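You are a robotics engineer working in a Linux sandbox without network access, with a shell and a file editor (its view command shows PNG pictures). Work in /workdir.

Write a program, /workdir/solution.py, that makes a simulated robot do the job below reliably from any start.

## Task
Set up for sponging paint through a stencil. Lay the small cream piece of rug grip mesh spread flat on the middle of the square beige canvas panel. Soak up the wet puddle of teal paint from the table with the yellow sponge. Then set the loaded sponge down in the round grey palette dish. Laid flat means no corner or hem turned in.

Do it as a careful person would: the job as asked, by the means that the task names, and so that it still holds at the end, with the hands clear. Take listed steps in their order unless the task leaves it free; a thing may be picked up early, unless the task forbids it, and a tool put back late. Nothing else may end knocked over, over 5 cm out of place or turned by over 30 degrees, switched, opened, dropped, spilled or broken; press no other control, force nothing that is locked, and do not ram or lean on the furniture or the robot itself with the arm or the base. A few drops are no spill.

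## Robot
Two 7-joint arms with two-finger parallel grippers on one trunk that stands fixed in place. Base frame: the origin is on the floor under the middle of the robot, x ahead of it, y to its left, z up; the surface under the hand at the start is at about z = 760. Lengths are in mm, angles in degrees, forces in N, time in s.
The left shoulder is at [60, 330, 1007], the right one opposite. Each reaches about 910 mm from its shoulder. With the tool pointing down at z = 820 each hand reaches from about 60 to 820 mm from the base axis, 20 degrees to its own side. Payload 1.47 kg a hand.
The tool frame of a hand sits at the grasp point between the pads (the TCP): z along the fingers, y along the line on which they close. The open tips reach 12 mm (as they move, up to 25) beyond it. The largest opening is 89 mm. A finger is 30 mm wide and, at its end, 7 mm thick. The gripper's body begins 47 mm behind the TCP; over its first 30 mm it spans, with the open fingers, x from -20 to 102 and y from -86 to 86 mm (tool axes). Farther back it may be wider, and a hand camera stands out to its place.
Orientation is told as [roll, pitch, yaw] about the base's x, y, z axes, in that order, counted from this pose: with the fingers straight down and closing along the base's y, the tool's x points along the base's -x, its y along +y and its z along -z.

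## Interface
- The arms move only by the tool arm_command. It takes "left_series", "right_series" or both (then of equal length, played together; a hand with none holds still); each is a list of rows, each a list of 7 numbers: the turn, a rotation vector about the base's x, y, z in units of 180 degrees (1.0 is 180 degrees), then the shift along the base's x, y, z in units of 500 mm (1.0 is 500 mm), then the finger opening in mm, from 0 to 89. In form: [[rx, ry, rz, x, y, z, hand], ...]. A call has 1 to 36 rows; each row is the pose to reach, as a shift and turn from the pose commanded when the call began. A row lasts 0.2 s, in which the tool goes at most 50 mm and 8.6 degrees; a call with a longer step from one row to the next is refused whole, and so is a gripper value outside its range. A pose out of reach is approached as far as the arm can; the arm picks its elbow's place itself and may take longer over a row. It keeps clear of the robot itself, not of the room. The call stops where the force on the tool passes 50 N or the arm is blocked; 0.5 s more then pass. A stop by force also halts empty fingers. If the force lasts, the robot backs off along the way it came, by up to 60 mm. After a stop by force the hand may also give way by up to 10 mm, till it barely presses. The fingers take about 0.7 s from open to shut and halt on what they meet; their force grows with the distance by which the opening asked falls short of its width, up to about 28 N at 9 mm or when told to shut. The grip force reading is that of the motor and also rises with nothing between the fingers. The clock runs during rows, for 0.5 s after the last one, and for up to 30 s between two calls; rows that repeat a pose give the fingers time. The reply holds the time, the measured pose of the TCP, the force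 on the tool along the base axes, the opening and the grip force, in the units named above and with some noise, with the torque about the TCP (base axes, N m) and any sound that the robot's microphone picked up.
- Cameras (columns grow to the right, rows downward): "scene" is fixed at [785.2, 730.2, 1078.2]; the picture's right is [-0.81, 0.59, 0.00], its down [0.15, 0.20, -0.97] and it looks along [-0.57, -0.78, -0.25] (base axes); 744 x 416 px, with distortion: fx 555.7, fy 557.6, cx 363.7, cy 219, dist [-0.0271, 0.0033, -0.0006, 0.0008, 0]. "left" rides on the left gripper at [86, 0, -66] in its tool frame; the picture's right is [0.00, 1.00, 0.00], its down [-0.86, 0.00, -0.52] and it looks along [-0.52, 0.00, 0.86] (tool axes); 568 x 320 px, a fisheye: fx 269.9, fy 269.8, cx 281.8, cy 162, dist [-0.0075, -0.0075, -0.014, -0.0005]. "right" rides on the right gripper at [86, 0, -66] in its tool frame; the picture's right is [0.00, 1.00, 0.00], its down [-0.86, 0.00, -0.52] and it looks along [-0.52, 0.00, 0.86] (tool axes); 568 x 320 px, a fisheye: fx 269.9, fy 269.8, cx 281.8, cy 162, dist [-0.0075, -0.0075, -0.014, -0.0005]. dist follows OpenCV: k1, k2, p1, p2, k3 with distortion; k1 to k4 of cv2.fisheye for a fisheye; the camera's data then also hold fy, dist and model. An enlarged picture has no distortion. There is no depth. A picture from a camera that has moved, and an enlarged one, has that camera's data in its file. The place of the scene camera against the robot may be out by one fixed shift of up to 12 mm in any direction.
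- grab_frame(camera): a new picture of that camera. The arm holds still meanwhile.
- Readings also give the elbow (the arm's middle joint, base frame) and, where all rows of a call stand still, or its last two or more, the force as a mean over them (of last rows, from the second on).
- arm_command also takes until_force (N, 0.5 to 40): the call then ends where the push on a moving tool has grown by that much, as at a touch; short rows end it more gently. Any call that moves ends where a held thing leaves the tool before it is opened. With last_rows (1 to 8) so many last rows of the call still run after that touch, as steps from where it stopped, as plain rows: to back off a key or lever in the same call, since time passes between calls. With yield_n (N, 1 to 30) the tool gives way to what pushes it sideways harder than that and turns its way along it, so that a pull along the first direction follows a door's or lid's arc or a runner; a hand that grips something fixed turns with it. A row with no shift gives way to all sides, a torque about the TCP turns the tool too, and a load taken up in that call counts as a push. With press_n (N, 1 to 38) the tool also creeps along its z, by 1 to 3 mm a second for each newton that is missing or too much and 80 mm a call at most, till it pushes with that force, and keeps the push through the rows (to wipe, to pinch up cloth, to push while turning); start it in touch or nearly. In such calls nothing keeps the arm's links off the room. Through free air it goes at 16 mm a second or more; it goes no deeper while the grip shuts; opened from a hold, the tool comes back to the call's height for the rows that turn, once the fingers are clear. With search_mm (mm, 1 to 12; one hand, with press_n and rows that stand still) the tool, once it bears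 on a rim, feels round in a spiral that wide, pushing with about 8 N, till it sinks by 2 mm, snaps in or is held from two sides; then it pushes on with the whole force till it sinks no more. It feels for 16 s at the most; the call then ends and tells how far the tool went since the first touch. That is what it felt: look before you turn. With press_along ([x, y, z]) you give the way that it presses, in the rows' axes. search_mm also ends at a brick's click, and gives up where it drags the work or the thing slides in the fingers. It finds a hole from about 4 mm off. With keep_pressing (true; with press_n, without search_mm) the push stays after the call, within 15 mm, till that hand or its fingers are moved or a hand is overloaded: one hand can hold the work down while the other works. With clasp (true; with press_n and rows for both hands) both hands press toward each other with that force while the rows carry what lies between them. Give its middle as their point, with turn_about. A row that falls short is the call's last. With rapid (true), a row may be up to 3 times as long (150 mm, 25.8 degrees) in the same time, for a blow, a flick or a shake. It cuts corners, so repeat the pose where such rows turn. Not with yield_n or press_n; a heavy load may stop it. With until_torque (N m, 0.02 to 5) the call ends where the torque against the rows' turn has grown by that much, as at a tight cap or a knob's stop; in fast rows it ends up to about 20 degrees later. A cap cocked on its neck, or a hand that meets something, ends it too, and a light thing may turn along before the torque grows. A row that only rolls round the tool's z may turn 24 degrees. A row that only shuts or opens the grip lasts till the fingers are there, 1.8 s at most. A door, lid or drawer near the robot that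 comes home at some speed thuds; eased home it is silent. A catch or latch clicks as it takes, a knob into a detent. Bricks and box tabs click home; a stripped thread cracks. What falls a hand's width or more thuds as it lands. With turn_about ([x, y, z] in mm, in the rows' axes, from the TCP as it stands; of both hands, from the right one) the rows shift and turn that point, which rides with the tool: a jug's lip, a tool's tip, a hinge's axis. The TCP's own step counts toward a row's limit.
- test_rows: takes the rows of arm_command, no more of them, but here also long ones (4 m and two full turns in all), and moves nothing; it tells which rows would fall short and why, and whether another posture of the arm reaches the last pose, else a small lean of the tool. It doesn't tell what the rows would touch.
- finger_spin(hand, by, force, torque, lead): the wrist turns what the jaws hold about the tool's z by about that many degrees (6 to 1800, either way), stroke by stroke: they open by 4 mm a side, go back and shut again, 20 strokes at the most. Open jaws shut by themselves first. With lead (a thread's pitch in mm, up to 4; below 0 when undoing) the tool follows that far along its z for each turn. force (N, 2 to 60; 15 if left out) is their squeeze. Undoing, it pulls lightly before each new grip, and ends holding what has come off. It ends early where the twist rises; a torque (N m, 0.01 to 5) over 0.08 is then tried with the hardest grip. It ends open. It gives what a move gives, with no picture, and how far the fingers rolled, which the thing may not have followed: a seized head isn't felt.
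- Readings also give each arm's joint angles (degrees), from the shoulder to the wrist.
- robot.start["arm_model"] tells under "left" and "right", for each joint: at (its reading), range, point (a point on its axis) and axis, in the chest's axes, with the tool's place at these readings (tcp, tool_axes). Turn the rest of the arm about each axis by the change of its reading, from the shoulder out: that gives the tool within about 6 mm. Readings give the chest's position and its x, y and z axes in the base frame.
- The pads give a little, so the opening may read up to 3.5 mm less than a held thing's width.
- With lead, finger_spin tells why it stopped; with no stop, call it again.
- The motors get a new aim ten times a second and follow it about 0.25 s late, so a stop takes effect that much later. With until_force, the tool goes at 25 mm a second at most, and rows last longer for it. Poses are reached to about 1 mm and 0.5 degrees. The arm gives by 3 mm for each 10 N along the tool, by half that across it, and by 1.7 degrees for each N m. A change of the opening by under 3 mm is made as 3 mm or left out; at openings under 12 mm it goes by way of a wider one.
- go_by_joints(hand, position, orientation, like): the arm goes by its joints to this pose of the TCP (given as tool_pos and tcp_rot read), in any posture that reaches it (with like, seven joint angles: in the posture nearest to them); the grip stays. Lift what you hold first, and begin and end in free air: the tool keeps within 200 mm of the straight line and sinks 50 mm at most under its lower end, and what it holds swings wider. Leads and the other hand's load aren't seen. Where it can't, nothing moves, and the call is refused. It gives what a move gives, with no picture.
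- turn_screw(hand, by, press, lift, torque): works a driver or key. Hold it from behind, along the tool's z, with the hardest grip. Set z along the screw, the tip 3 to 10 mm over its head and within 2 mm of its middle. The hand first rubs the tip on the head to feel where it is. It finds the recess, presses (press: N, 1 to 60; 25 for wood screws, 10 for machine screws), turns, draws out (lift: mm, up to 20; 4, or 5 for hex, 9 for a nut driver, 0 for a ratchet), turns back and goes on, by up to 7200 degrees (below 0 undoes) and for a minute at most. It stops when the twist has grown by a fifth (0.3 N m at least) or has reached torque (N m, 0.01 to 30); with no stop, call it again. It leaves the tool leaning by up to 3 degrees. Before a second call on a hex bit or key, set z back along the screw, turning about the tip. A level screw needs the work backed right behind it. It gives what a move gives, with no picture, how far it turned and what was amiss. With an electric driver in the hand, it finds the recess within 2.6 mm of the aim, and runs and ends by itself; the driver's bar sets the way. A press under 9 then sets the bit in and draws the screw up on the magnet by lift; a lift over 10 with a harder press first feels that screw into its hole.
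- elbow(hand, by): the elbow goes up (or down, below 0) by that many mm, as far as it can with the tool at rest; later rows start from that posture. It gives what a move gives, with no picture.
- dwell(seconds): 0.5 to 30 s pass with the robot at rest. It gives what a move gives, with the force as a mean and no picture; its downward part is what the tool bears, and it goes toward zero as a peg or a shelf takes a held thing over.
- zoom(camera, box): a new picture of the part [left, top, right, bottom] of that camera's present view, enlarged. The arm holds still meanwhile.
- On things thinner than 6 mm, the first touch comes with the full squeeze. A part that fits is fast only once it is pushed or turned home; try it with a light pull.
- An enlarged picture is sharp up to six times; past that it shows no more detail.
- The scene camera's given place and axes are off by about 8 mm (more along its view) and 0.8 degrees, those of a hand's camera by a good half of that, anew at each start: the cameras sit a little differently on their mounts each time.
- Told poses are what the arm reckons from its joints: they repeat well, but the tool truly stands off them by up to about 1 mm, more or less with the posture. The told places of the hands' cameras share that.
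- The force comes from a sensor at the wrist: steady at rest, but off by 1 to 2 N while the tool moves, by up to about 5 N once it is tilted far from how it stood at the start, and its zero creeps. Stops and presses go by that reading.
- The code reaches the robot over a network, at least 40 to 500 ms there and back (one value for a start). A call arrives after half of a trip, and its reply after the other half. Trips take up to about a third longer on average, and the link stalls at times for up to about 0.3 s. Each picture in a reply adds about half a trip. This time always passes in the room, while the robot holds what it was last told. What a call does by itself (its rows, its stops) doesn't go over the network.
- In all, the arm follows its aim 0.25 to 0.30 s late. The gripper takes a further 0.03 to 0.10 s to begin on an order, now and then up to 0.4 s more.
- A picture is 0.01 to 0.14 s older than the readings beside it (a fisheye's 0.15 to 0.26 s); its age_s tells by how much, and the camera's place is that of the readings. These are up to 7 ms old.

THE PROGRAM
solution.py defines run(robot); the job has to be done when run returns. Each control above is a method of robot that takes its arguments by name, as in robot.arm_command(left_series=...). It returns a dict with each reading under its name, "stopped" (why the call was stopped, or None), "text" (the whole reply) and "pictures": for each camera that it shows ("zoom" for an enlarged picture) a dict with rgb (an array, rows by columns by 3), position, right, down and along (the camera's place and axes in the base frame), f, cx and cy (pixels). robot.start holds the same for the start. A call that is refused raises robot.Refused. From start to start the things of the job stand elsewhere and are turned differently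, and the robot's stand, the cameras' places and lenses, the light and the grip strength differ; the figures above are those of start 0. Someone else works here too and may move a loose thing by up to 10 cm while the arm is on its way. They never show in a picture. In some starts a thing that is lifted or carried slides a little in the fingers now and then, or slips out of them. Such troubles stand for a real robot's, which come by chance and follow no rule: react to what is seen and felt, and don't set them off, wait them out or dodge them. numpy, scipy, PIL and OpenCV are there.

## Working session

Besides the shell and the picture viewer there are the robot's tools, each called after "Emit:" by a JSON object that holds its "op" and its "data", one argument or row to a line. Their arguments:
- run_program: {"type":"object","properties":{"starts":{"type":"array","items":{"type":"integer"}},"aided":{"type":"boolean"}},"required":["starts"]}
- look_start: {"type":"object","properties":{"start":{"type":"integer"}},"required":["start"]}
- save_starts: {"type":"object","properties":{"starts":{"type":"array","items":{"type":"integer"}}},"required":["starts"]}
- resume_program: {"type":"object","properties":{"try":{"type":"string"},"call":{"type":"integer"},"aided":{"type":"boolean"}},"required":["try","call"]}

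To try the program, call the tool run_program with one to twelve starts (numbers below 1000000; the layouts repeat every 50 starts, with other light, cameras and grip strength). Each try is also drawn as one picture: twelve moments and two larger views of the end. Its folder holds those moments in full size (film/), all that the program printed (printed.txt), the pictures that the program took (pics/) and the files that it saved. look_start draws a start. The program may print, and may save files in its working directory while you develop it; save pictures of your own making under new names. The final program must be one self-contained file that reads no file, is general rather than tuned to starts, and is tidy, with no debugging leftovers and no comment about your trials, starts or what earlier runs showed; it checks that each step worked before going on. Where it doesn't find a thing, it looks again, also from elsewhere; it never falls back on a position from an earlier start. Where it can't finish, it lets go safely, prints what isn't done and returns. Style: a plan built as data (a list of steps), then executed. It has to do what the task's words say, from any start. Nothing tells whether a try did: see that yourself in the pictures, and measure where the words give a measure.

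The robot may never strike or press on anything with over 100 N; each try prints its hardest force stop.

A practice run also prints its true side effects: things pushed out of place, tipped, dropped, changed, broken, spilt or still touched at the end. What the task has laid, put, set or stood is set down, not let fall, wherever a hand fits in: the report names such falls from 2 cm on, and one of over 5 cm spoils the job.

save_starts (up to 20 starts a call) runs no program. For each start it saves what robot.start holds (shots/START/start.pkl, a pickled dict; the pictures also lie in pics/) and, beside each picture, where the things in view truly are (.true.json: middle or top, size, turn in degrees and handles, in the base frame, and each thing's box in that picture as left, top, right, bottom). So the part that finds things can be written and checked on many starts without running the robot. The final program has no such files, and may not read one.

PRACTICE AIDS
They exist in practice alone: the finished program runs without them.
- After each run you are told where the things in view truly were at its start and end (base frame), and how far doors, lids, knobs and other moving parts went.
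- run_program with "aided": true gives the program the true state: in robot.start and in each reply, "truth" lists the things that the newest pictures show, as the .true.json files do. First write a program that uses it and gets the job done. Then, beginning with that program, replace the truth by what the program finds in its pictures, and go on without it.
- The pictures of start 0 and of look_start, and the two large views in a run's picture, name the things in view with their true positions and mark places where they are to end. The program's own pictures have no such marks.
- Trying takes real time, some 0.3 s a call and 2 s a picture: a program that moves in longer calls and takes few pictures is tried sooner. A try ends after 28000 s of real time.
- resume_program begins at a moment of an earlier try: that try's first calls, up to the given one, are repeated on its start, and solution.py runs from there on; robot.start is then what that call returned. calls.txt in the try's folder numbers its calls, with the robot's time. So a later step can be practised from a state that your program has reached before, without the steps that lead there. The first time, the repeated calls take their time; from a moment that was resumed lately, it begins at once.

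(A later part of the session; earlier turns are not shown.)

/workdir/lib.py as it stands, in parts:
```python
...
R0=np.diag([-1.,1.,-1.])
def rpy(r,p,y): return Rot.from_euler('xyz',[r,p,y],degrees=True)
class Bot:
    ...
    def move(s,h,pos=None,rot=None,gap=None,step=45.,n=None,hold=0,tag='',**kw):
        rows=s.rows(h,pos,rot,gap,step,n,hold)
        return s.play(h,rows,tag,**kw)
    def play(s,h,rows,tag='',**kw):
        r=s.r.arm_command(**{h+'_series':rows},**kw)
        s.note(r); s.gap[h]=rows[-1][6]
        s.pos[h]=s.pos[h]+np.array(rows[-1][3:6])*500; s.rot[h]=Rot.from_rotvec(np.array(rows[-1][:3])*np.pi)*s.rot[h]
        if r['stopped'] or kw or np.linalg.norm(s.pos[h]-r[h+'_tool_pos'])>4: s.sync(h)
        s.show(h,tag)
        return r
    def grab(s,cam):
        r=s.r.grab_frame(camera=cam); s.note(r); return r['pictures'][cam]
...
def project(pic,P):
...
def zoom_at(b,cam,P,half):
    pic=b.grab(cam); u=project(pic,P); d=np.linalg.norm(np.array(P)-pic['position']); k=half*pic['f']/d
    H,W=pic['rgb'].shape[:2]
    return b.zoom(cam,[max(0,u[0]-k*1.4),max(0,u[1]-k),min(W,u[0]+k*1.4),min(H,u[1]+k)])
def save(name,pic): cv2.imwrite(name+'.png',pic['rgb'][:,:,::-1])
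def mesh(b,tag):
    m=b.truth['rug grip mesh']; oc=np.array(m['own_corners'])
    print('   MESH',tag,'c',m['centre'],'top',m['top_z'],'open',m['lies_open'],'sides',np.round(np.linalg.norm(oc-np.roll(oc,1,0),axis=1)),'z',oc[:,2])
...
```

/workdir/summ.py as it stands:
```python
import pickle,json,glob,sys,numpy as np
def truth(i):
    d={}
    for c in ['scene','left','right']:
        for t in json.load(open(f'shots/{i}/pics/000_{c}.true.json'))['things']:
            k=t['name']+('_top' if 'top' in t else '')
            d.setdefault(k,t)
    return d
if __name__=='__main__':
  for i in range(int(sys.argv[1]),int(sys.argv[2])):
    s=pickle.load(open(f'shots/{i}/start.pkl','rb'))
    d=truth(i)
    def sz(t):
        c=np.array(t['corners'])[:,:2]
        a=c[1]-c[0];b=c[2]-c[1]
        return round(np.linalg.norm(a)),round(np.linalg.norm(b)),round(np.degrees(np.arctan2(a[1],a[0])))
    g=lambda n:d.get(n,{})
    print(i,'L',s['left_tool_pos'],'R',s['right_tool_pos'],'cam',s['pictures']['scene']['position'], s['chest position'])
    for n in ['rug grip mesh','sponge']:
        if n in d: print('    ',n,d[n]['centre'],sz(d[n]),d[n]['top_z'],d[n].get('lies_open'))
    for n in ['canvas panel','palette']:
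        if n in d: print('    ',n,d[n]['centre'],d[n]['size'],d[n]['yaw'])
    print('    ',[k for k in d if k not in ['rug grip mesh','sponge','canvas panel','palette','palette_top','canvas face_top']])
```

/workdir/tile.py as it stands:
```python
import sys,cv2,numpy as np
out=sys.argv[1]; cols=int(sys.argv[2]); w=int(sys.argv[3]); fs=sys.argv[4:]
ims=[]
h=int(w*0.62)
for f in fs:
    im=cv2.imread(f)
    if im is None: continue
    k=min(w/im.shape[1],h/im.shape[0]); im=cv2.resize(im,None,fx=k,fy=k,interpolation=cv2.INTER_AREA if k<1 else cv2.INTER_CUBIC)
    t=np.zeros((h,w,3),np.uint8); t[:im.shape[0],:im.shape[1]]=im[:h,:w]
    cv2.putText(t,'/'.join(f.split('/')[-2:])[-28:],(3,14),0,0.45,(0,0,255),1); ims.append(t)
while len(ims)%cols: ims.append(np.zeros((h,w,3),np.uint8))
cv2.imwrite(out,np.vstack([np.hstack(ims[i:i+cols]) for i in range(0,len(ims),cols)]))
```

Emit:
{"op": "run_program", "data": {
  "starts": [1]
}}

```text
start 1: the program ran to its end; ended at 18 s after 52 calls; force stops 0; side effects: none; picture: runs/007_start1/film.png
truly, at the start (base frame, mm): rug grip mesh middle [495.0, 120.0, 761.0], its own corners [[472.0, 153.0, 761.0], [461.0, 98.0, 761.0], [522.0, 86.0, 761.0], [533.0, 141.0, 761.0]], 100% lying open; canvas face top [475.0, -360.0, 764.0], turned -90.0 degrees; sponge middle [475.0, -245.0, 774.0]; palette top [466.0, 353.0, 764.0], turned -23.0 degrees; canvas panel middle [475.0, -360.0, 762.0], turned -90.0 degrees; brayer roller middle [650.0, -365.0, 775.0], turned to 0.3 degrees (shut 0.0, open 360.0); brayer middle [645.0, -431.0, 771.0], turned 86.0 degrees; gear stamp middle [765.0, -355.0, 773.0], turned -86.0 degrees; palette middle [466.0, 353.0, 769.0], turned -23.0 degrees; clock stamp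 middle [760.0, -430.0, 773.0], turned -97.0 degrees
truly, at the end (base frame, mm): rug grip mesh middle [495.0, 120.0, 761.0], its own corners [[472.0, 153.0, 761.0], [461.0, 98.0, 761.0], [522.0, 86.0, 761.0], [533.0, 141.0, 761.0]], 100% lying open; canvas face top [475.0, -360.0, 764.0], turned -90.0 degrees; sponge middle [475.0, -245.0, 774.0]; palette top [466.0, 353.0, 764.0], turned -23.0 degrees; canvas panel middle [475.0, -360.0, 762.0], turned -90.0 degrees; palette middle [466.0, 353.0, 769.0], turned -23.0 degrees; brayer roller middle [650.0, -365.0, 775.0], turned to 0.3 degrees (shut 0.0, open 360.0); journal page middle [799.0, 18.0, 761.0], its own corners [[670.0, 109.0, 761.0], [681.0, -73.0, 761.0], [923.0, -63.0, 761.0], [920.0, 119.0, 761.0]], 100% lying open; craft mat middle [803.0, 10.0, 760.0], its own corners [[600.0, 262.0, 760.0], [600.0, -242.0, 760.0], [1006.0, -242.0, 760.0], [1006.0, 262.0, 760.0]], 100% lying open; brayer middle [645.0, -431.0, 771.0], turned 86.0 degrees
truly, parts that move: brayer roller turns from 0 (shut) to 360 (open) degrees: 0.3 at the start, 0.3 to 0.3 on the way, 0.3 at the end
ed by [21.0, -21.0, 0.0] degrees about the base axes)', 'right hand would fall short': 'row 6, 7 (row 6: the arm is stretched; short by 65.0 mm and 0.0 degrees; no clear posture reaches the last pose from here; it does with the tool turned by [21.0, -21.0, 0.0] degrees about the base axes)'}
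right [550, 270, 785] -60 {'stopped': None, 'text': 'right hand would fall short: row 6, 7 (row 6: the arm is stretched; short by 65.0 mm and 10.0 degrees; no clear posture reaches the last pose from here; it does with the tool turned by [29.0, -8.0, 0.0] degrees about the base axes)', 'right hand would fall short': 'row 6, 7 (row 6: the arm is stretched; short by 65.0 mm and 10.0 degrees; no clear posture reaches the last pose from here; it does with the tool turned by [29.0, -8.0, 0.0] degrees about the base axes)'}
right [550, 270, 785] -135 {'stopped': None, 'text': 'right hand would fall short: row 6, 7 (row 6: the arm is stretched; short by 65.0 mm and 22.0 degrees; no clear posture reaches the last pose from here; it does with the tool turned by [21.0, -21.0, 0.0] degrees about the base axes)', 'right hand would fall short': 'row 6, 7 (row 6: the arm is stretched; short by 65.0 mm and 22.0 degrees; no clear posture reaches the last pose from here; it does with the tool turned by [21.0, -21.0, 0.0] degrees about the base axes)'}
right [375, -360, 795] 45 {'stopped': None, 'text': 'every row is in reach', 'every row is in reach': ''}
right [375, -360, 795] 0 {'stopped': None, 'text': 'every row is in reach', 'every row is in reach': ''}
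right [375, -360, 795] -60 {'stopped': None, 'text': 'every row is in reach', 'every row is in reach': ''}
right [375, -360, 795] -135 {'stopped': None, 'text': 'every row is in reach', 'every row is in reach': ''}
right [280, -400, 795] 45 {'stopped': None, 'text': 'right hand would fall short: row 6, 7 (row 6: joint 2, 7 at its end (1 is at the shoulder); short by 4.0 mm and 1.0 degrees; another posture of the arm reaches the last pose)', 'right hand would fall short': 'row 6, 7 (row 6: joint 2, 7 at its end (1 is at the shoulder); short by 4.0 mm and 1.0 degrees; another posture of the arm reaches the last pose)'}
right [280, -400, 795] 0 {'stopped': None, 'text': 'every row is in reach', 'every row is in reach': ''}
right [280, -400, 795] -60 {'stopped': None, 'text': 'every row is in reach', 'every row is in reach': ''}
right [280, -400, 795] -135 {'stopped': None, 'text': 'every row is in reach', 'every row is in reach': ''}
```

```bash
cd /workdir; d=$(ls -d runs/* | tail -1); grep "^left \[\|^right \[\| t \|joint" $d/printed.txt | cut -c1-520 ; python3 tile.py v/t.png 2 568 $d/[abc][0-9].png
```

```text
 t 1.4 [369.9, 230.4, 1080.0] [-0.1, 14.8, -0.1] F [-0.6, 0.1, -0.2] gap 88.7 gf 0.0 stop None
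left_joint angles: [29.2, -17.8, -12.0, 114.4, 1.0, 97.1, -161.8]
right_joint angles: [79.7, -49.1, -52.9, 127.7, -36.7, 87.6, -139.4]
left joints allow a turn about the tool's z of: [10.0, -350.0]
 t 2.7 [370.4, -230.3, 1079.8] [0.0, 14.9, 0.2] F [0.2, 0.2, 0.2] gap 88.7 gf 0.0 stop None
 t 5.0 [299.9, -480.4, 1049.5] [-0.1, -0.1, -19.8] F [-0.3, 0.0, 0.2] gap 88.7 gf 0.0 stop None
 t 6.7 [400.0, 100.2, 900.8] [0.1, 0.1, 0.0] F [0.0, -0.4, 0.3] gap 88.7 gf 0.0 stop None
left_joint angles: [35.1, -6.1, -1.0, 135.3, -0.2, 51.0, -145.8]
right_joint angles: [52.8, -73.2, -42.2, 132.1, -43.1, 109.3, -139.3]
left joints allow a turn about the tool's z of: [30.0, -320.0]
left [313, -339, 795] 45 {'stopped': None, 'text': 'every row is in reach', 'every row is in reach': ''}
left [313, -339, 795] 0 {'stopped': None, 'text': 'every row is in reach', 'every row is in reach': ''}
left [313, -339, 795] -60 {'stopped': None, 'text': 'every row is in reach', 'every row is in reach': ''}
left [313, -339, 795] -135 {'stopped': None, 'text': 'left hand would fall short: row 5, 6, 7 (row 5: joint 7 at its end (1 is at the shoulder); short by 59.0 mm and 18.0 degrees; another posture of the arm reaches the last pose)', 'left hand would fall short': 'row 5, 6, 7 (row 5: joint 7 at its end (1 is at the shoulder); short by 59.0 mm and 18.0 degrees; another posture of the arm reaches the last pose)'}
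left [475, -245, 795] 45 {'stopped': None, 'text': 'every row is in reach', 'every row is in reach': ''}
left [475, -245, 795] 0 {'stopped': None, 'text': 'every row is in reach', 'every row is in reach': ''}
left [475, -245, 795] -60 {'stopped': None, 'text': 'every row is in reach', 'every row is in reach': ''}
left [475, -245, 795] -135 {'stopped': None, 'text': 'left hand would fall short: row 4, 5, 6, 7 (row 4: joint 7 at its end (1 is at the shoulder); short by 18.0 mm and 7.0 degrees; another posture of the arm reaches the last pose)', 'left hand would fall short': 'row 4, 5, 6, 7 (row 4: joint 7 at its end (1 is at the shoulder); short by 18.0 mm and 7.0 degrees; another posture of the arm reaches the last pose)'}
left [440, -170, 795] 45 {'stopped': None, 'text': 'every row is in reach', 'every row is in reach': ''}
left [440, -170, 795] 0 {'stopped': None, 'text': 'every row is in reach', 'every row is in reach': ''}
left [440, -170, 795] -60 {'stopped': None, 'text': 'every row is in reach', 'every row is in reach': ''}
left [440, -170, 795] -135 {'stopped': None, 'text': 'left hand would fall short: row 4, 5, 6, 7 (row 4: joint 7 at its end (1 is at the shoulder); short by 7.0 mm and 3.0 degrees; another posture of the arm reaches the last pose)', 'left hand would fall short': 'row 4, 5, 6, 7 (row 4: joint 7 at its end (1 is at the shoulder); short by 7.0 mm and 3.0 degrees; another posture of the arm reaches the last pose)'}
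left [300, -100, 795] 45 {'stopped': None, 'text': 'every row is in reach', 'every row is in reach': ''}
left [300, -100, 795] 0 {'stopped': None, 'text': 'every row is in reach', 'every row is in reach': ''}
left [300, -100, 795] -60 {'stopped': None, 'text': 'every row is in reach', 'every row is in reach': ''}
left [300, -100, 795] -135 {'stopped': None, 'text': 'left hand would fall short: row 5, 6, 7 (row 5: joint 7 at its end (1 is at the shoulder); short by 19.0 mm and 12.0 degrees; another posture of the arm reaches the last pose)', 'left hand would fall short': 'row 5, 6, 7 (row 5: joint 7 at its end (1 is at the shoulder); short by 19.0 mm and 12.0 degrees; another posture of the arm reaches the last pose)'}
left [490, 560, 795] 45 {'stopped': None, 'text': 'every row is in reach', 'every row is in reach': ''}
left [490, 560, 795] 0 {'stopped': None, 'text': 'every row is in reach', 'every row is in reach': ''}
left [490, 560, 795] -60 {'stopped': None, 'text': 'left hand would fall short: row 5, 6, 7 (row 5: joint 2, 7 at its end (1 is at the shoulder); short by 76.0 mm and 10.0 degrees; another posture of the arm reaches the last pose)', 'left hand would fall short': 'row 5, 6, 7 (row 5: joint 2, 7 at its end (1 is at the shoulder); short by 76.0 mm and 10.0 degrees; another posture of the arm reaches the last pose)'}
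left [490, 560, 795] -135 {'stopped': None, 'text': 'left hand would fall short: row 3, 4, 5, 6, 7 (row 3: joint 2, 7 at its end (1 is at the shoulder); short by 31.0 mm and 9.0 degrees; another posture of the arm reaches the last pose)', 'left hand would fall short': 'row 3, 4, 5, 6, 7 (row 3: joint 2, 7 at its end (1 is at the shoulder); short by 31.0 mm and 9.0 degrees; another posture of the arm reaches the last pose)'}
left [310, 395, 795] 45 {'stopped': None, 'text': 'every row is in reach', 'every row is in reach': ''}
left [310, 395, 795] 0 {'stopped': None, 'text': 'every row is in reach', 'every row is in reach': ''}
left [310, 395, 795] -60 {'stopped': None, 'text': 'left hand would fall short: row 6, 7 (row 6: joint 2, 7 at its end (1 is at the shoulder); short by 33.0 mm and 6.0 degrees; another posture of the arm reaches the last pose)', 'left hand would fall short': 'row 6, 7 (row 6: joint 2, 7 at its end (1 is at the shoulder); short by 33.0 mm and 6.0 degrees; another posture of the arm reaches the last pose)'}
left [310, 395, 795] -135 {'stopped': None, 'text': 'left hand would fall short: row 4, 5, 6, 7 (row 4: joint 2, 7 at its end (1 is at the shoulder); short by 38.0 mm and 17.0 degrees; another posture of the arm reaches the last pose)', 'left hand would fall short': 'row 4, 5, 6, 7 (row 4: joint 2, 7 at its end (1 is at the shoulder); short by 38.0 mm and 17.0 degrees; another posture of the arm reaches the last pose)'}
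 t 12.8 [299.7, 480.2, 1049.8] [-0.2, 0.0, -0.1] F [0.1, 0.2, 0.1] gap 88.7 gf 0.0 stop None
 t 15.4 [399.8, -100.1, 900.1] [-0.2, 0.2, -0.1] F [-0.1, -0.4, 0.0] gap 88.7 gf 0.1 stop None
left_joint angles: [41.7, -64.2, -41.3, 133.3, -37.3, 101.1, -167.7]
right_joint angles: [115.1, -28.4, -76.0, 133.6, -32.7, 58.7, -120.4]
right joints allow a turn about the tool's z of: [310.0, -70.0]
right [495, 220, 785] 45 {'stopped': None, 'text': 'every row is in reach', 'every row is in reach': ''}
right [495, 220, 785] 0 {'stopped': None, 'text': 'every row is in reach', 'every row is in reach': ''}
right [495, 220, 785] -60 {'stopped': None, 'text': 'every row is in reach', 'every row is in reach': ''}
right [495, 220, 785] -135 {'stopped': None, 'text': 'every row is in reach', 'every row is in reach': ''}
right [520, 240, 785] 45 {'stopped': None, 'text': 'right hand would fall short: row 6, 7 (row 6: the arm is stretched; short by 20.0 mm and 2.0 degrees; no clear posture reaches the last pose from here; it does with the tool turned by [11.0, -11.0, 0.0] degrees about the base axes)', 'right hand would fall short': 'row 6, 7 (row 6: the arm is stretched; short by 20.0 mm and 2.0 degrees; no clear posture reaches the last pose from here; it does with the tool turned by [11.0, -11.0, 0.0] degrees about the base axes)
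right [520, 240, 785] 0 {'stopped': None, 'text': 'right hand would fall short: row 6, 7 (row 6: the arm is stretched; short by 20.0 mm and 0.0 degrees; no clear posture reaches the last pose from here; it does with the tool turned by [11.0, -11.0, 0.0] degrees about the base axes)', 'right hand would fall short': 'row 6, 7 (row 6: the arm is stretched; short by 20.0 mm and 0.0 degrees; no clear posture reaches the last pose from here; it does with the tool turned by [11.0, -11.0, 0.0] degrees about the base axes)'
right [520, 240, 785] -60 {'stopped': None, 'text': 'right hand would fall short: row 6, 7 (row 6: the arm is stretched; short by 20.0 mm and 3.0 degrees; no clear posture reaches the last pose from here; it does with the tool turned by [14.0, -4.0, 0.0] degrees about the base axes)', 'right hand would fall short': 'row 6, 7 (row 6: the arm is stretched; short by 20.0 mm and 3.0 degrees; no clear posture reaches the last pose from here; it does with the tool turned by [14.0, -4.0, 0.0] degrees about the base axes)'
right [520, 240, 785] -135 {'stopped': None, 'text': 'right hand would fall short: row 6, 7 (row 6: the arm is stretched; short by 21.0 mm and 8.0 degrees; no clear posture reaches the last pose from here; it does with the tool turned by [11.0, -11.0, 0.0] degrees about the base axes)', 'right hand would fall short': 'row 6, 7 (row 6: the arm is stretched; short by 21.0 mm and 8.0 degrees; no clear posture reaches the last pose from here; it does with the tool turned by [11.0, -11.0, 0.0] degrees about the base axe
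right [550, 270, 785] 45 {'stopped': None, 'text': 'right hand would fall short: row 6, 7 (row 6: the arm is stretched; short by 65.0 mm and 7.0 degrees; no clear posture reaches the last pose from here; it does with the tool turned by [21.0, -21.0, 0.0] degrees about the base axes)', 'right hand would fall short': 'row 6, 7 (row 6: the arm is stretched; short by 65.0 mm and 7.0 degrees; no clear posture reaches the last pose from here; it does with the tool turned by [21.0, -21.0, 0.0] degrees about the base axes)
right [550, 270, 785] 0 {'stopped': None, 'text': 'right hand would fall short: row 6, 7 (row 6: the arm is stretched; short by 65.0 mm and 0.0 degrees; no clear posture reaches the last pose from here; it does with the tool turned by [21.0, -21.0, 0.0] degrees about the base axes)', 'right hand would fall short': 'row 6, 7 (row 6: the arm is stretched; short by 65.0 mm and 0.0 degrees; no clear posture reaches the last pose from here; it does with the tool turned by [21.0, -21.0, 0.0] degrees about the base axes)'
right [550, 270, 785] -60 {'stopped': None, 'text': 'right hand would fall short: row 6, 7 (row 6: the arm is stretched; short by 65.0 mm and 10.0 degrees; no clear posture reaches the last pose from here; it does with the tool turned by [29.0, -8.0, 0.0] degrees about the base axes)', 'right hand would fall short': 'row 6, 7 (row 6: the arm is stretched; short by 65.0 mm and 10.0 degrees; no clear posture reaches the last pose from here; it does with the tool turned by [29.0, -8.0, 0.0] degrees about the base axes
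right [550, 270, 785] -135 {'stopped': None, 'text': 'right hand would fall short: row 6, 7 (row 6: the arm is stretched; short by 65.0 mm and 22.0 degrees; no clear posture reaches the last pose from here; it does with the tool turned by [21.0, -21.0, 0.0] degrees about the base axes)', 'right hand would fall short': 'row 6, 7 (row 6: the arm is stretched; short by 65.0 mm and 22.0 degrees; no clear posture reaches the last pose from here; it does with the tool turned by [21.0, -21.0, 0.0] degrees about the base a
right [375, -360, 795] 45 {'stopped': None, 'text': 'every row is in reach', 'every row is in reach': ''}
right [375, -360, 795] 0 {'stopped': None, 'text': 'every row is in reach', 'every row is in reach': ''}
right [375, -360, 795] -60 {'stopped': None, 'text': 'every row is in reach', 'every row is in reach': ''}
right [375, -360, 795] -135 {'stopped': None, 'text': 'every row is in reach', 'every row is in reach': ''}
right [280, -400, 795] 45 {'stopped': None, 'text': 'right hand would fall short: row 6, 7 (row 6: joint 2, 7 at its end (1 is at the shoulder); short by 4.0 mm and 1.0 degrees; another posture of the arm reaches the last pose)', 'right hand would fall short': 'row 6, 7 (row 6: joint 2, 7 at its end (1 is at the shoulder); short by 4.0 mm and 1.0 degrees; another posture of the arm reaches the last pose)'}
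right [280, -400, 795] 0 {'stopped': None, 'text': 'every row is in reach', 'every row is in reach': ''}
right [280, -400, 795] -60 {'stopped': None, 'text': 'every row is in reach', 'every row is in reach': ''}
right [280, -400, 795] -135 {'stopped': None, 'text': 'every row is in reach', 'every row is in reach': ''}
```

View /workdir/v/t.png

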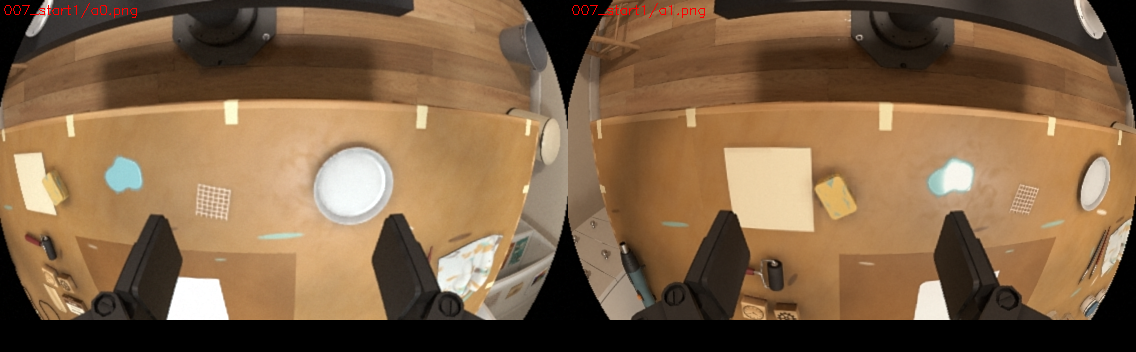

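```bash
cd /workdir; cat > stats.py <<'E'
import pickle,numpy as np,cv2
from summ import truth
exec(open('lib.py').read())
def samp(p,c,r,z):
    X,Y=np.meshgrid(np.arange(-r,r+1.),np.arange(-r,r+1.),indexing='ij')
    uv=project(p,np.stack([X+c[0],Y+c[1],np.full_like(X,z)],-1)).astype(np.float32)
    if uv[...,0].min()<25 or uv[...,0].max()>543 or uv[...,1].min()<0 or uv[...,1].max()>200: return None
    return cv2.remap(p['rgb'],uv[...,0],uv[...,1],cv2.INTER_LINEAR).reshape(-1,3).astype(float)
R={}
for i in range(40):
    s=pickle.load(open(f'shots/{i}/start.pkl','rb')); d=truth(i); m=np.array(d['rug grip mesh']['centre'])
    for cam in['left','right']:
        p=s['pictures'][cam]
        ref=np.median(p['rgb'][60:200,100:470].reshape(-1,3),0)
        R.setdefault('ref',[]).append(ref)
        def f(v): 
            l=np.log((v+4)/(ref+4)); return np.stack([l[:,1],l[:,1]-l[:,0],l[:,2]-l[:,1]],-1)
        for n,c,r,z in[('canvas',d['canvas panel']['centre'],40,764),('sponge',d['sponge']['centre'],12,788),('dish',d.get('palette',{}).get('centre'),25,764),('puddle',m+[-49,-168,0],15,760),('mesh',m,22,761),('table',m+[30,-90,0],20,760),('table2',m+[-80,60,0],20,760),('table3',m+[90,-330,0],10,760),('mat',m+[135,0,0],15,760)]:
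            if c is None: continue
            v=samp(p,c,r,z)
            if v is None: continue
            if n=='mesh': v=v[v.sum(1)>np.percentile(v.sum(1),75)]
            R.setdefault(n,[]).append(np.median(f(v),0))
np.set_printoptions(precision=2,suppress=True)
for n,v in R.items():
    v=np.array(v); print(n,len(v),*[np.percentile(v[:,k],[0,5,50,95,100]) for k in range(3)])
E
python3 stats.py; python3 - <<'E'
import pickle,numpy as np,cv2
T=[]
for i in (0,4,5,9,13,22):
    s=pickle.load(open(f'/workdir/shots/{i}/start.pkl','rb'))
    T.append(np.hstack([cv2.resize(s['pictures'][c]['rgb'][195:320,80:490],None,fx=2,fy=2,interpolation=cv2.INTER_CUBIC) for c in('left','right')]))
cv2.imwrite('/workdir/v/t.png',np.vstack(T[:4])[:,:,::-1])
E
```

```text
ref 80 [147.   162.95 191.5  227.1  235.  ] [111.   122.85 149.   177.   183.  ] [ 72.    77.95 103.   123.05 133.  ]
sponge 73 [0.04 0.12 0.23 0.36 0.44] [0.03 0.04 0.07 0.15 0.23] [-0.21 -0.2  -0.15 -0.1  -0.07]
dish 33 [0.22 0.25 0.39 0.46 0.54] [0.21 0.21 0.23 0.25 0.26] [0.29 0.3  0.33 0.36 0.39]
puddle 79 [0.25 0.28 0.37 0.54 0.6 ] [0.2  0.27 0.52 0.55 0.58] [0.26 0.29 0.36 0.39 0.41]
mesh 78 [0.18 0.19 0.28 0.37 0.42] [0.07 0.08 0.11 0.16 0.22] [0.14 0.15 0.2  0.24 0.25]
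table 80 [-0.14 -0.11  0.01  0.14  0.2 ] [-0.04 -0.02 -0.    0.03  0.05] [-0.04 -0.02  0.03  0.08  0.09]
table2 69 [-0.29 -0.02  0.06  0.14  0.26] [-0.07 -0.06 -0.02  0.03  0.13] [-0.15 -0.15  0.01  0.11  0.25]
table3 78 [-0.33 -0.21 -0.07  0.19  0.29] [-0.07 -0.07 -0.04  0.06  0.08] [-0.18 -0.16 -0.09  0.05  0.13]
mat 55 [-0.29 -0.27 -0.16 -0.05 -0.02] [-0.09 -0.09 -0.05 -0.02 -0.01] [-0.09 -0.08 -0.02  0.03  0.05]
canvas 60 [0.29 0.35 0.42 0.5  0.55] [0.14 0.15 0.18 0.25 0.27] [0.14 0.15 0.19 0.22 0.27]
```

View /workdir/v/t.png

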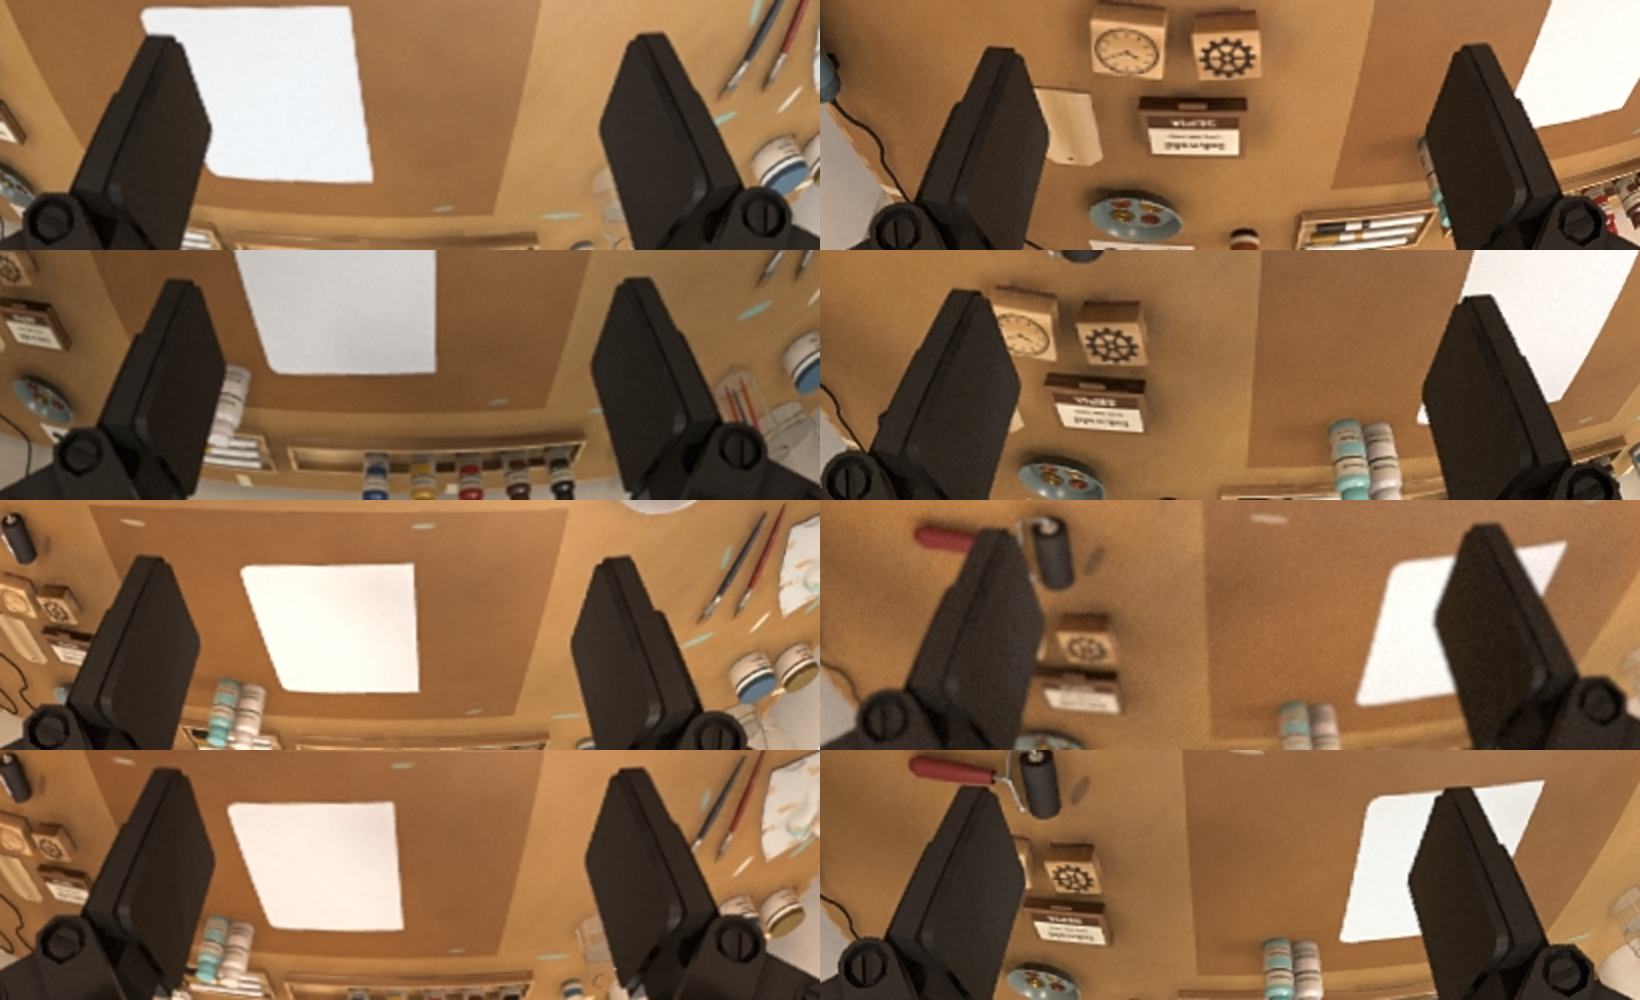

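```bash
cd /workdir; cat > calib.py <<'E'
import pickle,numpy as np,cv2
from scipy import ndimage as ndi, optimize
from summ import truth
exec(open('lib.py').read())
def toolcam(s,h):
    p=dict(s['pictures'][h]); R=rpy(*s[h+'_tcp_rot']).as_matrix()@R0; t=np.array(s[h+'_tool_pos'])
    p['position']=(p['position']-t)@R
    for k in('right','down','along'): p[k]=p[k]@R
    return p,R,t
def corr(p,x):
    q=dict(p); r=Rot.from_rotvec(np.radians(x[3:6])).as_matrix()
    q['position']=p['position']+x[:3]
    for k in('right','down','along'): q[k]=r@p[k]
    return q
def model(gap,G):
    tip,hw,th,gi,tip2=G
    P=[]
    for s in(-1,1):
        y=gap/2+gi
        P+=[[x,s*y,tip] for x in np.linspace(-10,10,6)]
        P+=[[-hw,s*y,z] for z in np.linspace(tip-22,tip-6,6)]
        P+=[[hw,s*(y+th),z] for z in np.linspace(tip-12,tip-5,4)]
        P+=[[hw,s*(y+t),tip2] for t in np.linspace(2,5,4)]
    return np.array(P)
def sdf(rgb):
    v=cv2.GaussianBlur(rgb.max(2).astype(np.float32),(0,0),0.6)
    v=cv2.resize(v,None,fx=3,fy=3,interpolation=cv2.INTER_LINEAR)
    m=v<0.55*np.median(v[180:600,300:1400])
    return (ndi.distance_transform_edt(~m)-ndi.distance_transform_edt(m))/3
def at(D,uv): return ndi.map_coordinates(D,[uv[...,1]*3+1,uv[...,0]*3+1],order=1,mode='nearest')
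def fit(p,D,P):
    g=np.stack(np.meshgrid(*[np.arange(-10,11,2.)]*3),-1).reshape(-1,3)
    c=np.minimum(abs(at(D,project(p,P[None]-g[:,None]))),5).sum(1)
    x0=np.r_[g[c.argmin()],0,0,0]
    f=lambda x:np.r_[at(D,project(corr(p,x),P))/0.7,x[:3]/3,x[3:]/0.3]
    r=optimize.least_squares(f,x0,loss='soft_l1',diff_step=None,jac='3-point')
    return r.x,at(D,project(corr(p,r.x),P))
if __name__=='__main__':
    data=[]
    for i in range(40):
        s=pickle.load(open(f'shots/{i}/start.pkl','rb'))
        for h in('left','right'):
            p,R,t=toolcam(s,h); data.append((i,h,p,sdf(p['rgb']).astype(np.float32)[:, :],s[h+'_finger_gap'],R,t))
    G=np.array([12,15,7,0,11.])
    np.set_printoptions(precision=2,suppress=True,linewidth=200)
    for it in range(4):
        X=[];E=[]
        for i,h,p,D,gap,R,t in data:
            x,e=fit(p,D,model(gap,G)); X.append(x);E.append(e)
        X=np.array(X);E=np.array(E)
        print(G,'mean',X.mean(0),'sd',X.std(0),'res',np.median(abs(E))); print(np.median(E,0)[:20])
        Xc=X-X.mean(0)
        G=optimize.least_squares(lambda G:np.concatenate([at(d[3],project(corr(d[2],x),model(d[4],G))) for d,x in zip(data,Xc)]),G,loss='soft_l1').x
    pickle.dump({(d[0],d[1]):x for d,x in zip(data,X)},open('calib.pkl','wb'))
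    T=[]
    for k in(0,9,11,19):
        i,h,p,D,gap,R,t=data[k]; im=cv2.resize(p['rgb'],None,fx=3,fy=3)
        for u in project(corr(p,X[k]),model(gap,G)): cv2.circle(im,tuple((u*3+1).round().astype(int)),2,(0,255,0),-1)
        T.append(im[580:,250:1450])
    cv2.imwrite('v/t.png',np.vstack(T[:2])[:,:,::-1])
E
time python3 calib.py
```

```text
[12. 15.  7.  0. 11.] mean [-1.29  0.23  1.51  0.04  0.02  0.  ] sd [4.01 2.51 4.68 0.27 0.08 0.2 ] res 0.29685938
[ 0.4   0.41  0.35  0.24  0.1   0.1  -0.64 -0.55 -0.47 -0.31 -0.19 -0.13 -0.09 -0.05 -0.06 -0.17 -0.29 -0.22 -0.28 -0.22]
[11.45 15.39  6.91  0.65 10.45] mean [-0.16  0.32  0.15  0.03  0.    0.  ] sd [3.92 2.65 4.92 0.26 0.1  0.2 ] res 0.26393965
[ 0.13  0.18  0.12 -0.04 -0.08 -0.18 -0.45 -0.41 -0.33 -0.13 -0.01  0.18 -0.24 -0.21 -0.17 -0.28 -0.14 -0.05 -0.1  -0.05]
[11.42 15.39  6.96  0.7  10.48] mean [-0.05  0.32  0.01  0.03  0.01  0.  ] sd [3.92 2.65 4.94 0.26 0.09 0.2 ] res 0.26688924
[ 0.14  0.14  0.1  -0.04 -0.1  -0.19 -0.46 -0.41 -0.34 -0.11 -0.02  0.16 -0.2  -0.22 -0.18 -0.28 -0.17 -0.03 -0.1  -0.05]
[11.41 15.38  6.97  0.7  10.49] mean [-0.03  0.33  0.03  0.03  0.    0.  ] sd [3.93 2.66 4.93 0.27 0.09 0.2 ] res 0.26493788
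[ 0.15  0.16  0.09 -0.05 -0.09 -0.18 -0.47 -0.41 -0.35 -0.13 -0.01  0.14 -0.19 -0.18 -0.19 -0.29 -0.14 -0.02 -0.12 -0.04]
real	0m19.388s
user	0m18.258s
sys	0m1.325s
```

View /workdir/v/t.png

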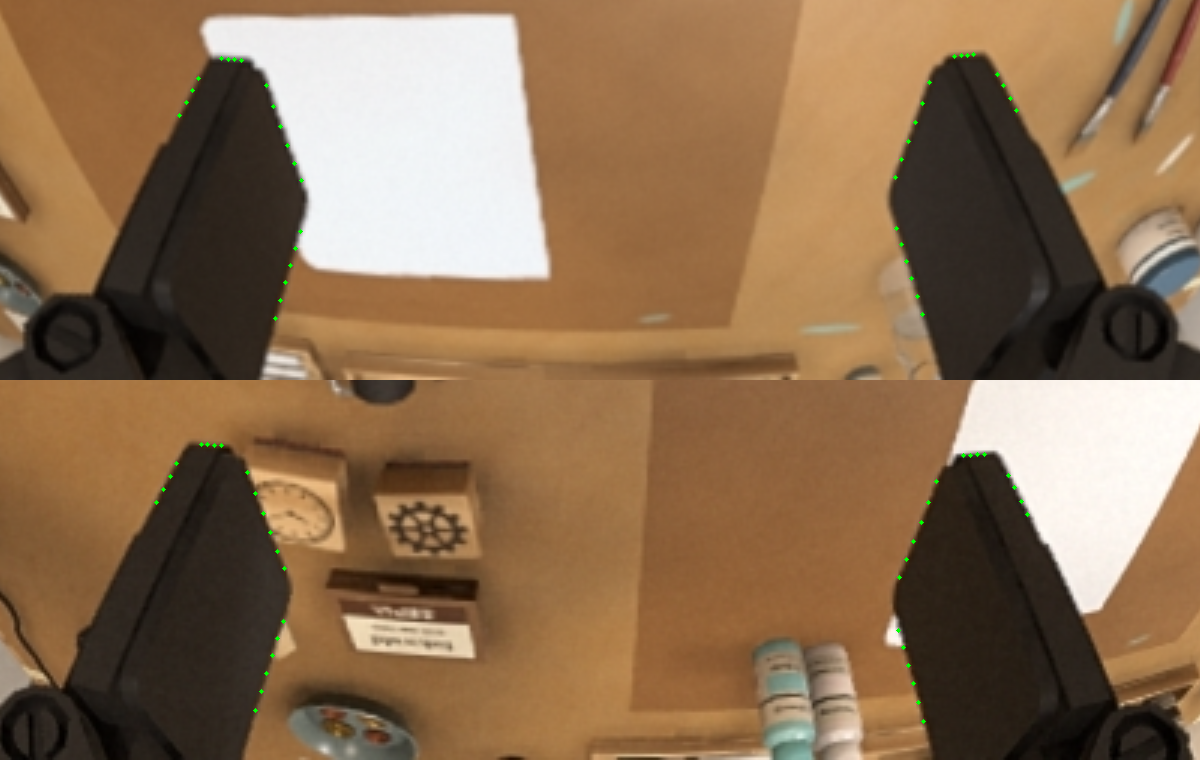

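```bash
cd /workdir; cat > e6.py <<'E'
def run(robot):
    b=Bot(robot); b.show=lambda *a:None
    cv=np.array(b.truth['canvas panel']['centre'])
    b.move('left',[350,420,1000],rpy(0,0,0))
    surf=760
    for k,(g0,g1,off,dyaw,zrel) in enumerate([(24,10,0,0,44),(24,8,0,0,38),(24,8,4,0,43),(24,8,0,-90,45),(24,8,0,15,43)]):
        m=b.truth['rug grip mesh']; c=np.array(m['centre']); oc=np.array(m['own_corners']); e=oc[3]-oc[0]; yaw=(np.degrees(np.arctan2(e[1],e[0]))+90)%180-90+dyaw
        c=c+off*np.array([-np.sin(np.radians(yaw)),np.cos(np.radians(yaw)),0])
        b.move('right',[c[0],c[1],850],rpy(0,0,yaw),gap=g0)
        b.move('right',[c[0],c[1],surf+34])
        r=b.move('right',[c[0],c[1],surf+10],step=3,until_force=2,tag='touch')
        rows=[[0,0,0,0,0,0,g] for g in (g0,g0,g0,g1,g1)]
        t=b.last['time_s']
        r=b.play('right',rows,press_n=5,tag='pinch')
        print('pinch',k,b.last['time_s']-t,b.last['right_tool_pos'],b.last['right_finger_gap'],b.last['right_ft_force'])
        b.move('right',b.pos['right']+[0,0,45],step=15,tag='lift')
        b.move('right',[cv[0],cv[1],b.pos['right'][2]],rpy(0,0,dyaw if dyaw<0 else 0),step=30,tag='carry')
        save(f'a{k}_0',b.grab('right')); mesh(b,f'lifted tcp {b.last["right_tool_pos"]}')
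        surf=764
        b.move('right',[cv[0],cv[1],surf+zrel],step=10,tag='lower')
        b.play('right',[[0,0,0,0,0,0,g] for g in (13,16,20,24,30)],tag='open')
        b.move('right',b.pos['right']+[0,0,70],step=15,tag='lift',gap=60)
        save(f'a{k}_1',zoom_at(b,'right',cv,40)); mesh(b,'released')
E
cat lib.py e6.py > solution.py
```

```text
(no output)
```

Emit:
{"op": "run_program", "data": {
  "starts": [2],
  "aided": true
}}

```text
start 2: the program ran to its end; ended at 86 s after 61 calls; force stops 0; side effects: none; picture: runs/008_start2/film.png
truly, at the start (base frame, mm): rug grip mesh middle [395.0, 170.0, 761.0], its own corners [[372.0, 203.0, 761.0], [361.0, 148.0, 761.0], [422.0, 136.0, 761.0], [433.0, 191.0, 761.0]], 100% lying open; canvas face top [375.0, -310.0, 764.0], turned -90.0 degrees; sponge middle [401.0, -111.0, 774.0]; palette top [342.0, 307.0, 764.0], turned -63.0 degrees; canvas panel middle [375.0, -310.0, 762.0], turned -90.0 degrees; brayer roller middle [550.0, -315.0, 775.0], turned to 0.3 degrees (shut 0.0, open 360.0); palette middle [342.0, 307.0, 769.0], turned -63.0 degrees; brayer middle [545.0, -381.0, 771.0], turned 86.0 degrees; gear stamp middle [665.0, -305.0, 773.0], turned -86.0 degrees; clock stamp middle [660.0, -380.0, 773.0], turned -97.0 degrees; journal page middle [699.0, 68.0, 761.0], its own corners [[570.0, 159.0, 761.0], [581.0, -23.0, 761.0], [823.0, -13.0, 761.0], [820.0, 169.0, 761.0]], 100% lying open; craft mat middle [703.0, 60.0, 760.0], its own corners [[500.0, 312.0, 760.0], [500.0, -192.0, 760.0], [906.0, -192.0, 760.0], [906.0, 312.0, 760.0]], 100% lying open; teal paint flip lid middle [822.0, -96.0, 855.0], turned to -0.0 degrees (shut 0.0, open 160.0); bottle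 cap middle [823.0, -95.0, 846.0], turned -23.0 degrees; white paint flip lid middle [831.0, -63.0, 855.0], turned to -0.0 degrees (shut 0.0, open 160.0)
truly, at the end (base frame, mm): rug grip mesh middle [373.0, -311.0, 767.0], its own corners [[347.0, -282.0, 765.0], [341.0, -334.0, 765.0], [403.0, -342.0, 765.0], [409.0, -288.0, 765.0]], 100% lying open; canvas face top [377.0, -310.0, 764.0], turned -90.0 degrees; sponge middle [401.0, -117.0, 774.0]; palette top [342.0, 307.0, 764.0], turned -63.0 degrees; canvas panel middle [377.0, -310.0, 762.0], turned -90.0 degrees; brayer roller middle [550.0, -315.0, 775.0], turned to 0.3 degrees (shut 0.0, open 360.0); brayer middle [545.0, -381.0, 771.0], turned 86.0 degrees; palette middle [342.0, 307.0, 769.0], turned -63.0 degrees; gear stamp middle [665.0, -305.0, 773.0], turned -86.0 degrees; clock stamp middle [660.0, -380.0, 773.0], turned -97.0 degrees; flat brush middle [614.0, 556.0, 766.0], turned -4.0 degrees; narrow brush middle [609.0, 601.0, 766.0], turned 3.0 degrees; sepia ink pad lid middle [774.0, -335.0, 776.0], turned to -0.0 degrees (shut 0.0, open 170.0); sepia ink pad middle [777.0, -335.0, 767.0], turned -90.0 degrees
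truly, parts that move: brayer roller turns from 0 (shut) to 360 (open) degrees: 0.3 at the start, 0.3 to 0.3 on the way, 0.3 at the end; teal paint flip lid turns from 0 (shut) to 160 (open) degrees: -0 at the start, -0 to -0 on the way, -0 at the end; white paint flip lid turns from 0 (shut) to 160 (open) degrees: -0 at the start, -0 to -0 on the way, -0 at the end; sepia ink pad lid turns from 0 (shut) to 170 (open) degrees: -0 at the start, -0 to -0 on the way, -0 at the end
pinch 0 2.0999999999999996 [395.9, 170.8, 787.0] 8.5 [-0.9, -0.7, 6.2]
   MESH lifted tcp [375.3, -310.2, 827.8] c [375.0, -309.0, 798.0] top 812.0 open 0.53 sides [61. 18. 61. 20.] z [787. 786. 785. 787.]
   MESH released c [375.0, -307.0, 765.0] top 765.0 open 1.0 sides [62. 56. 62. 56.] z [765. 765. 765. 765.]
pinch 1 2.1000000000000014 [376.4, -307.4, 790.5] 4.8 [0.5, -1.3, 4.6]
   MESH lifted tcp [373.9, -309.8, 833.7] c [374.0, -309.0, 805.0] top 819.0 open 0.51 sides [60. 17. 61. 20.] z [793. 792. 792. 794.]
   MESH released c [374.0, -332.0, 766.0] top 769.0 open 1.0 sides [62. 55. 62. 55.] z [765. 765. 765. 765.]
pinch 2 2.1000000000000014 [373.7, -327.3, 790.9] 8.2 [0.1, 0.6, 4.5]
   MESH lifted tcp [374.4, -310.1, 833.7] c [375.0, -311.0, 805.0] top 819.0 open 0.56 sides [60. 20. 61. 25.] z [797. 789. 790. 798.]
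   MESH released c [375.0, -302.0, 766.0] top 770.0 open 1.0 sides [62. 54. 62. 55.] z [765. 765. 765. 765.]
pinch 3 2.1000000000000014 [375.5, -302.5, 790.8] 6.1 [0.0, 0.3, 4.5]
   MESH lifted tcp [374.1, -309.9, 834.5] c [374.0, -310.0, 805.0] top 820.0 open 0.44 sides [18. 55. 14. 55.] z [794. 793. 787. 787.]
   MESH released c [373.0, -311.0, 766.0] top 769.0 open 1.0 sides [62. 54. 62. 56.] z [765. 765. 765. 765.]
pinch 4 2.1000000000000085 [372.8, -310.5, 790.5] 4.8 [0.6, 0.3, 3.2]
   MESH lifted tcp [374.1, -310.4, 834.1] c [375.0, -311.0, 806.0] top 820.0 open 0.67 sides [62. 29. 61. 31.] z [787. 805. 786. 805.]
   MESH released c [373.0, -311.0, 767.0] top 774.0 open 1.0 sides [62. 52. 63. 54.] z [765. 765. 765. 765.]
```

```bash
cd /workdir; d=$(ls -d runs/* | tail -1); python3 tile.py v/t.png 5 340 $d/a?_0.png $d/a?_1.png
```

```text
(no output)
```

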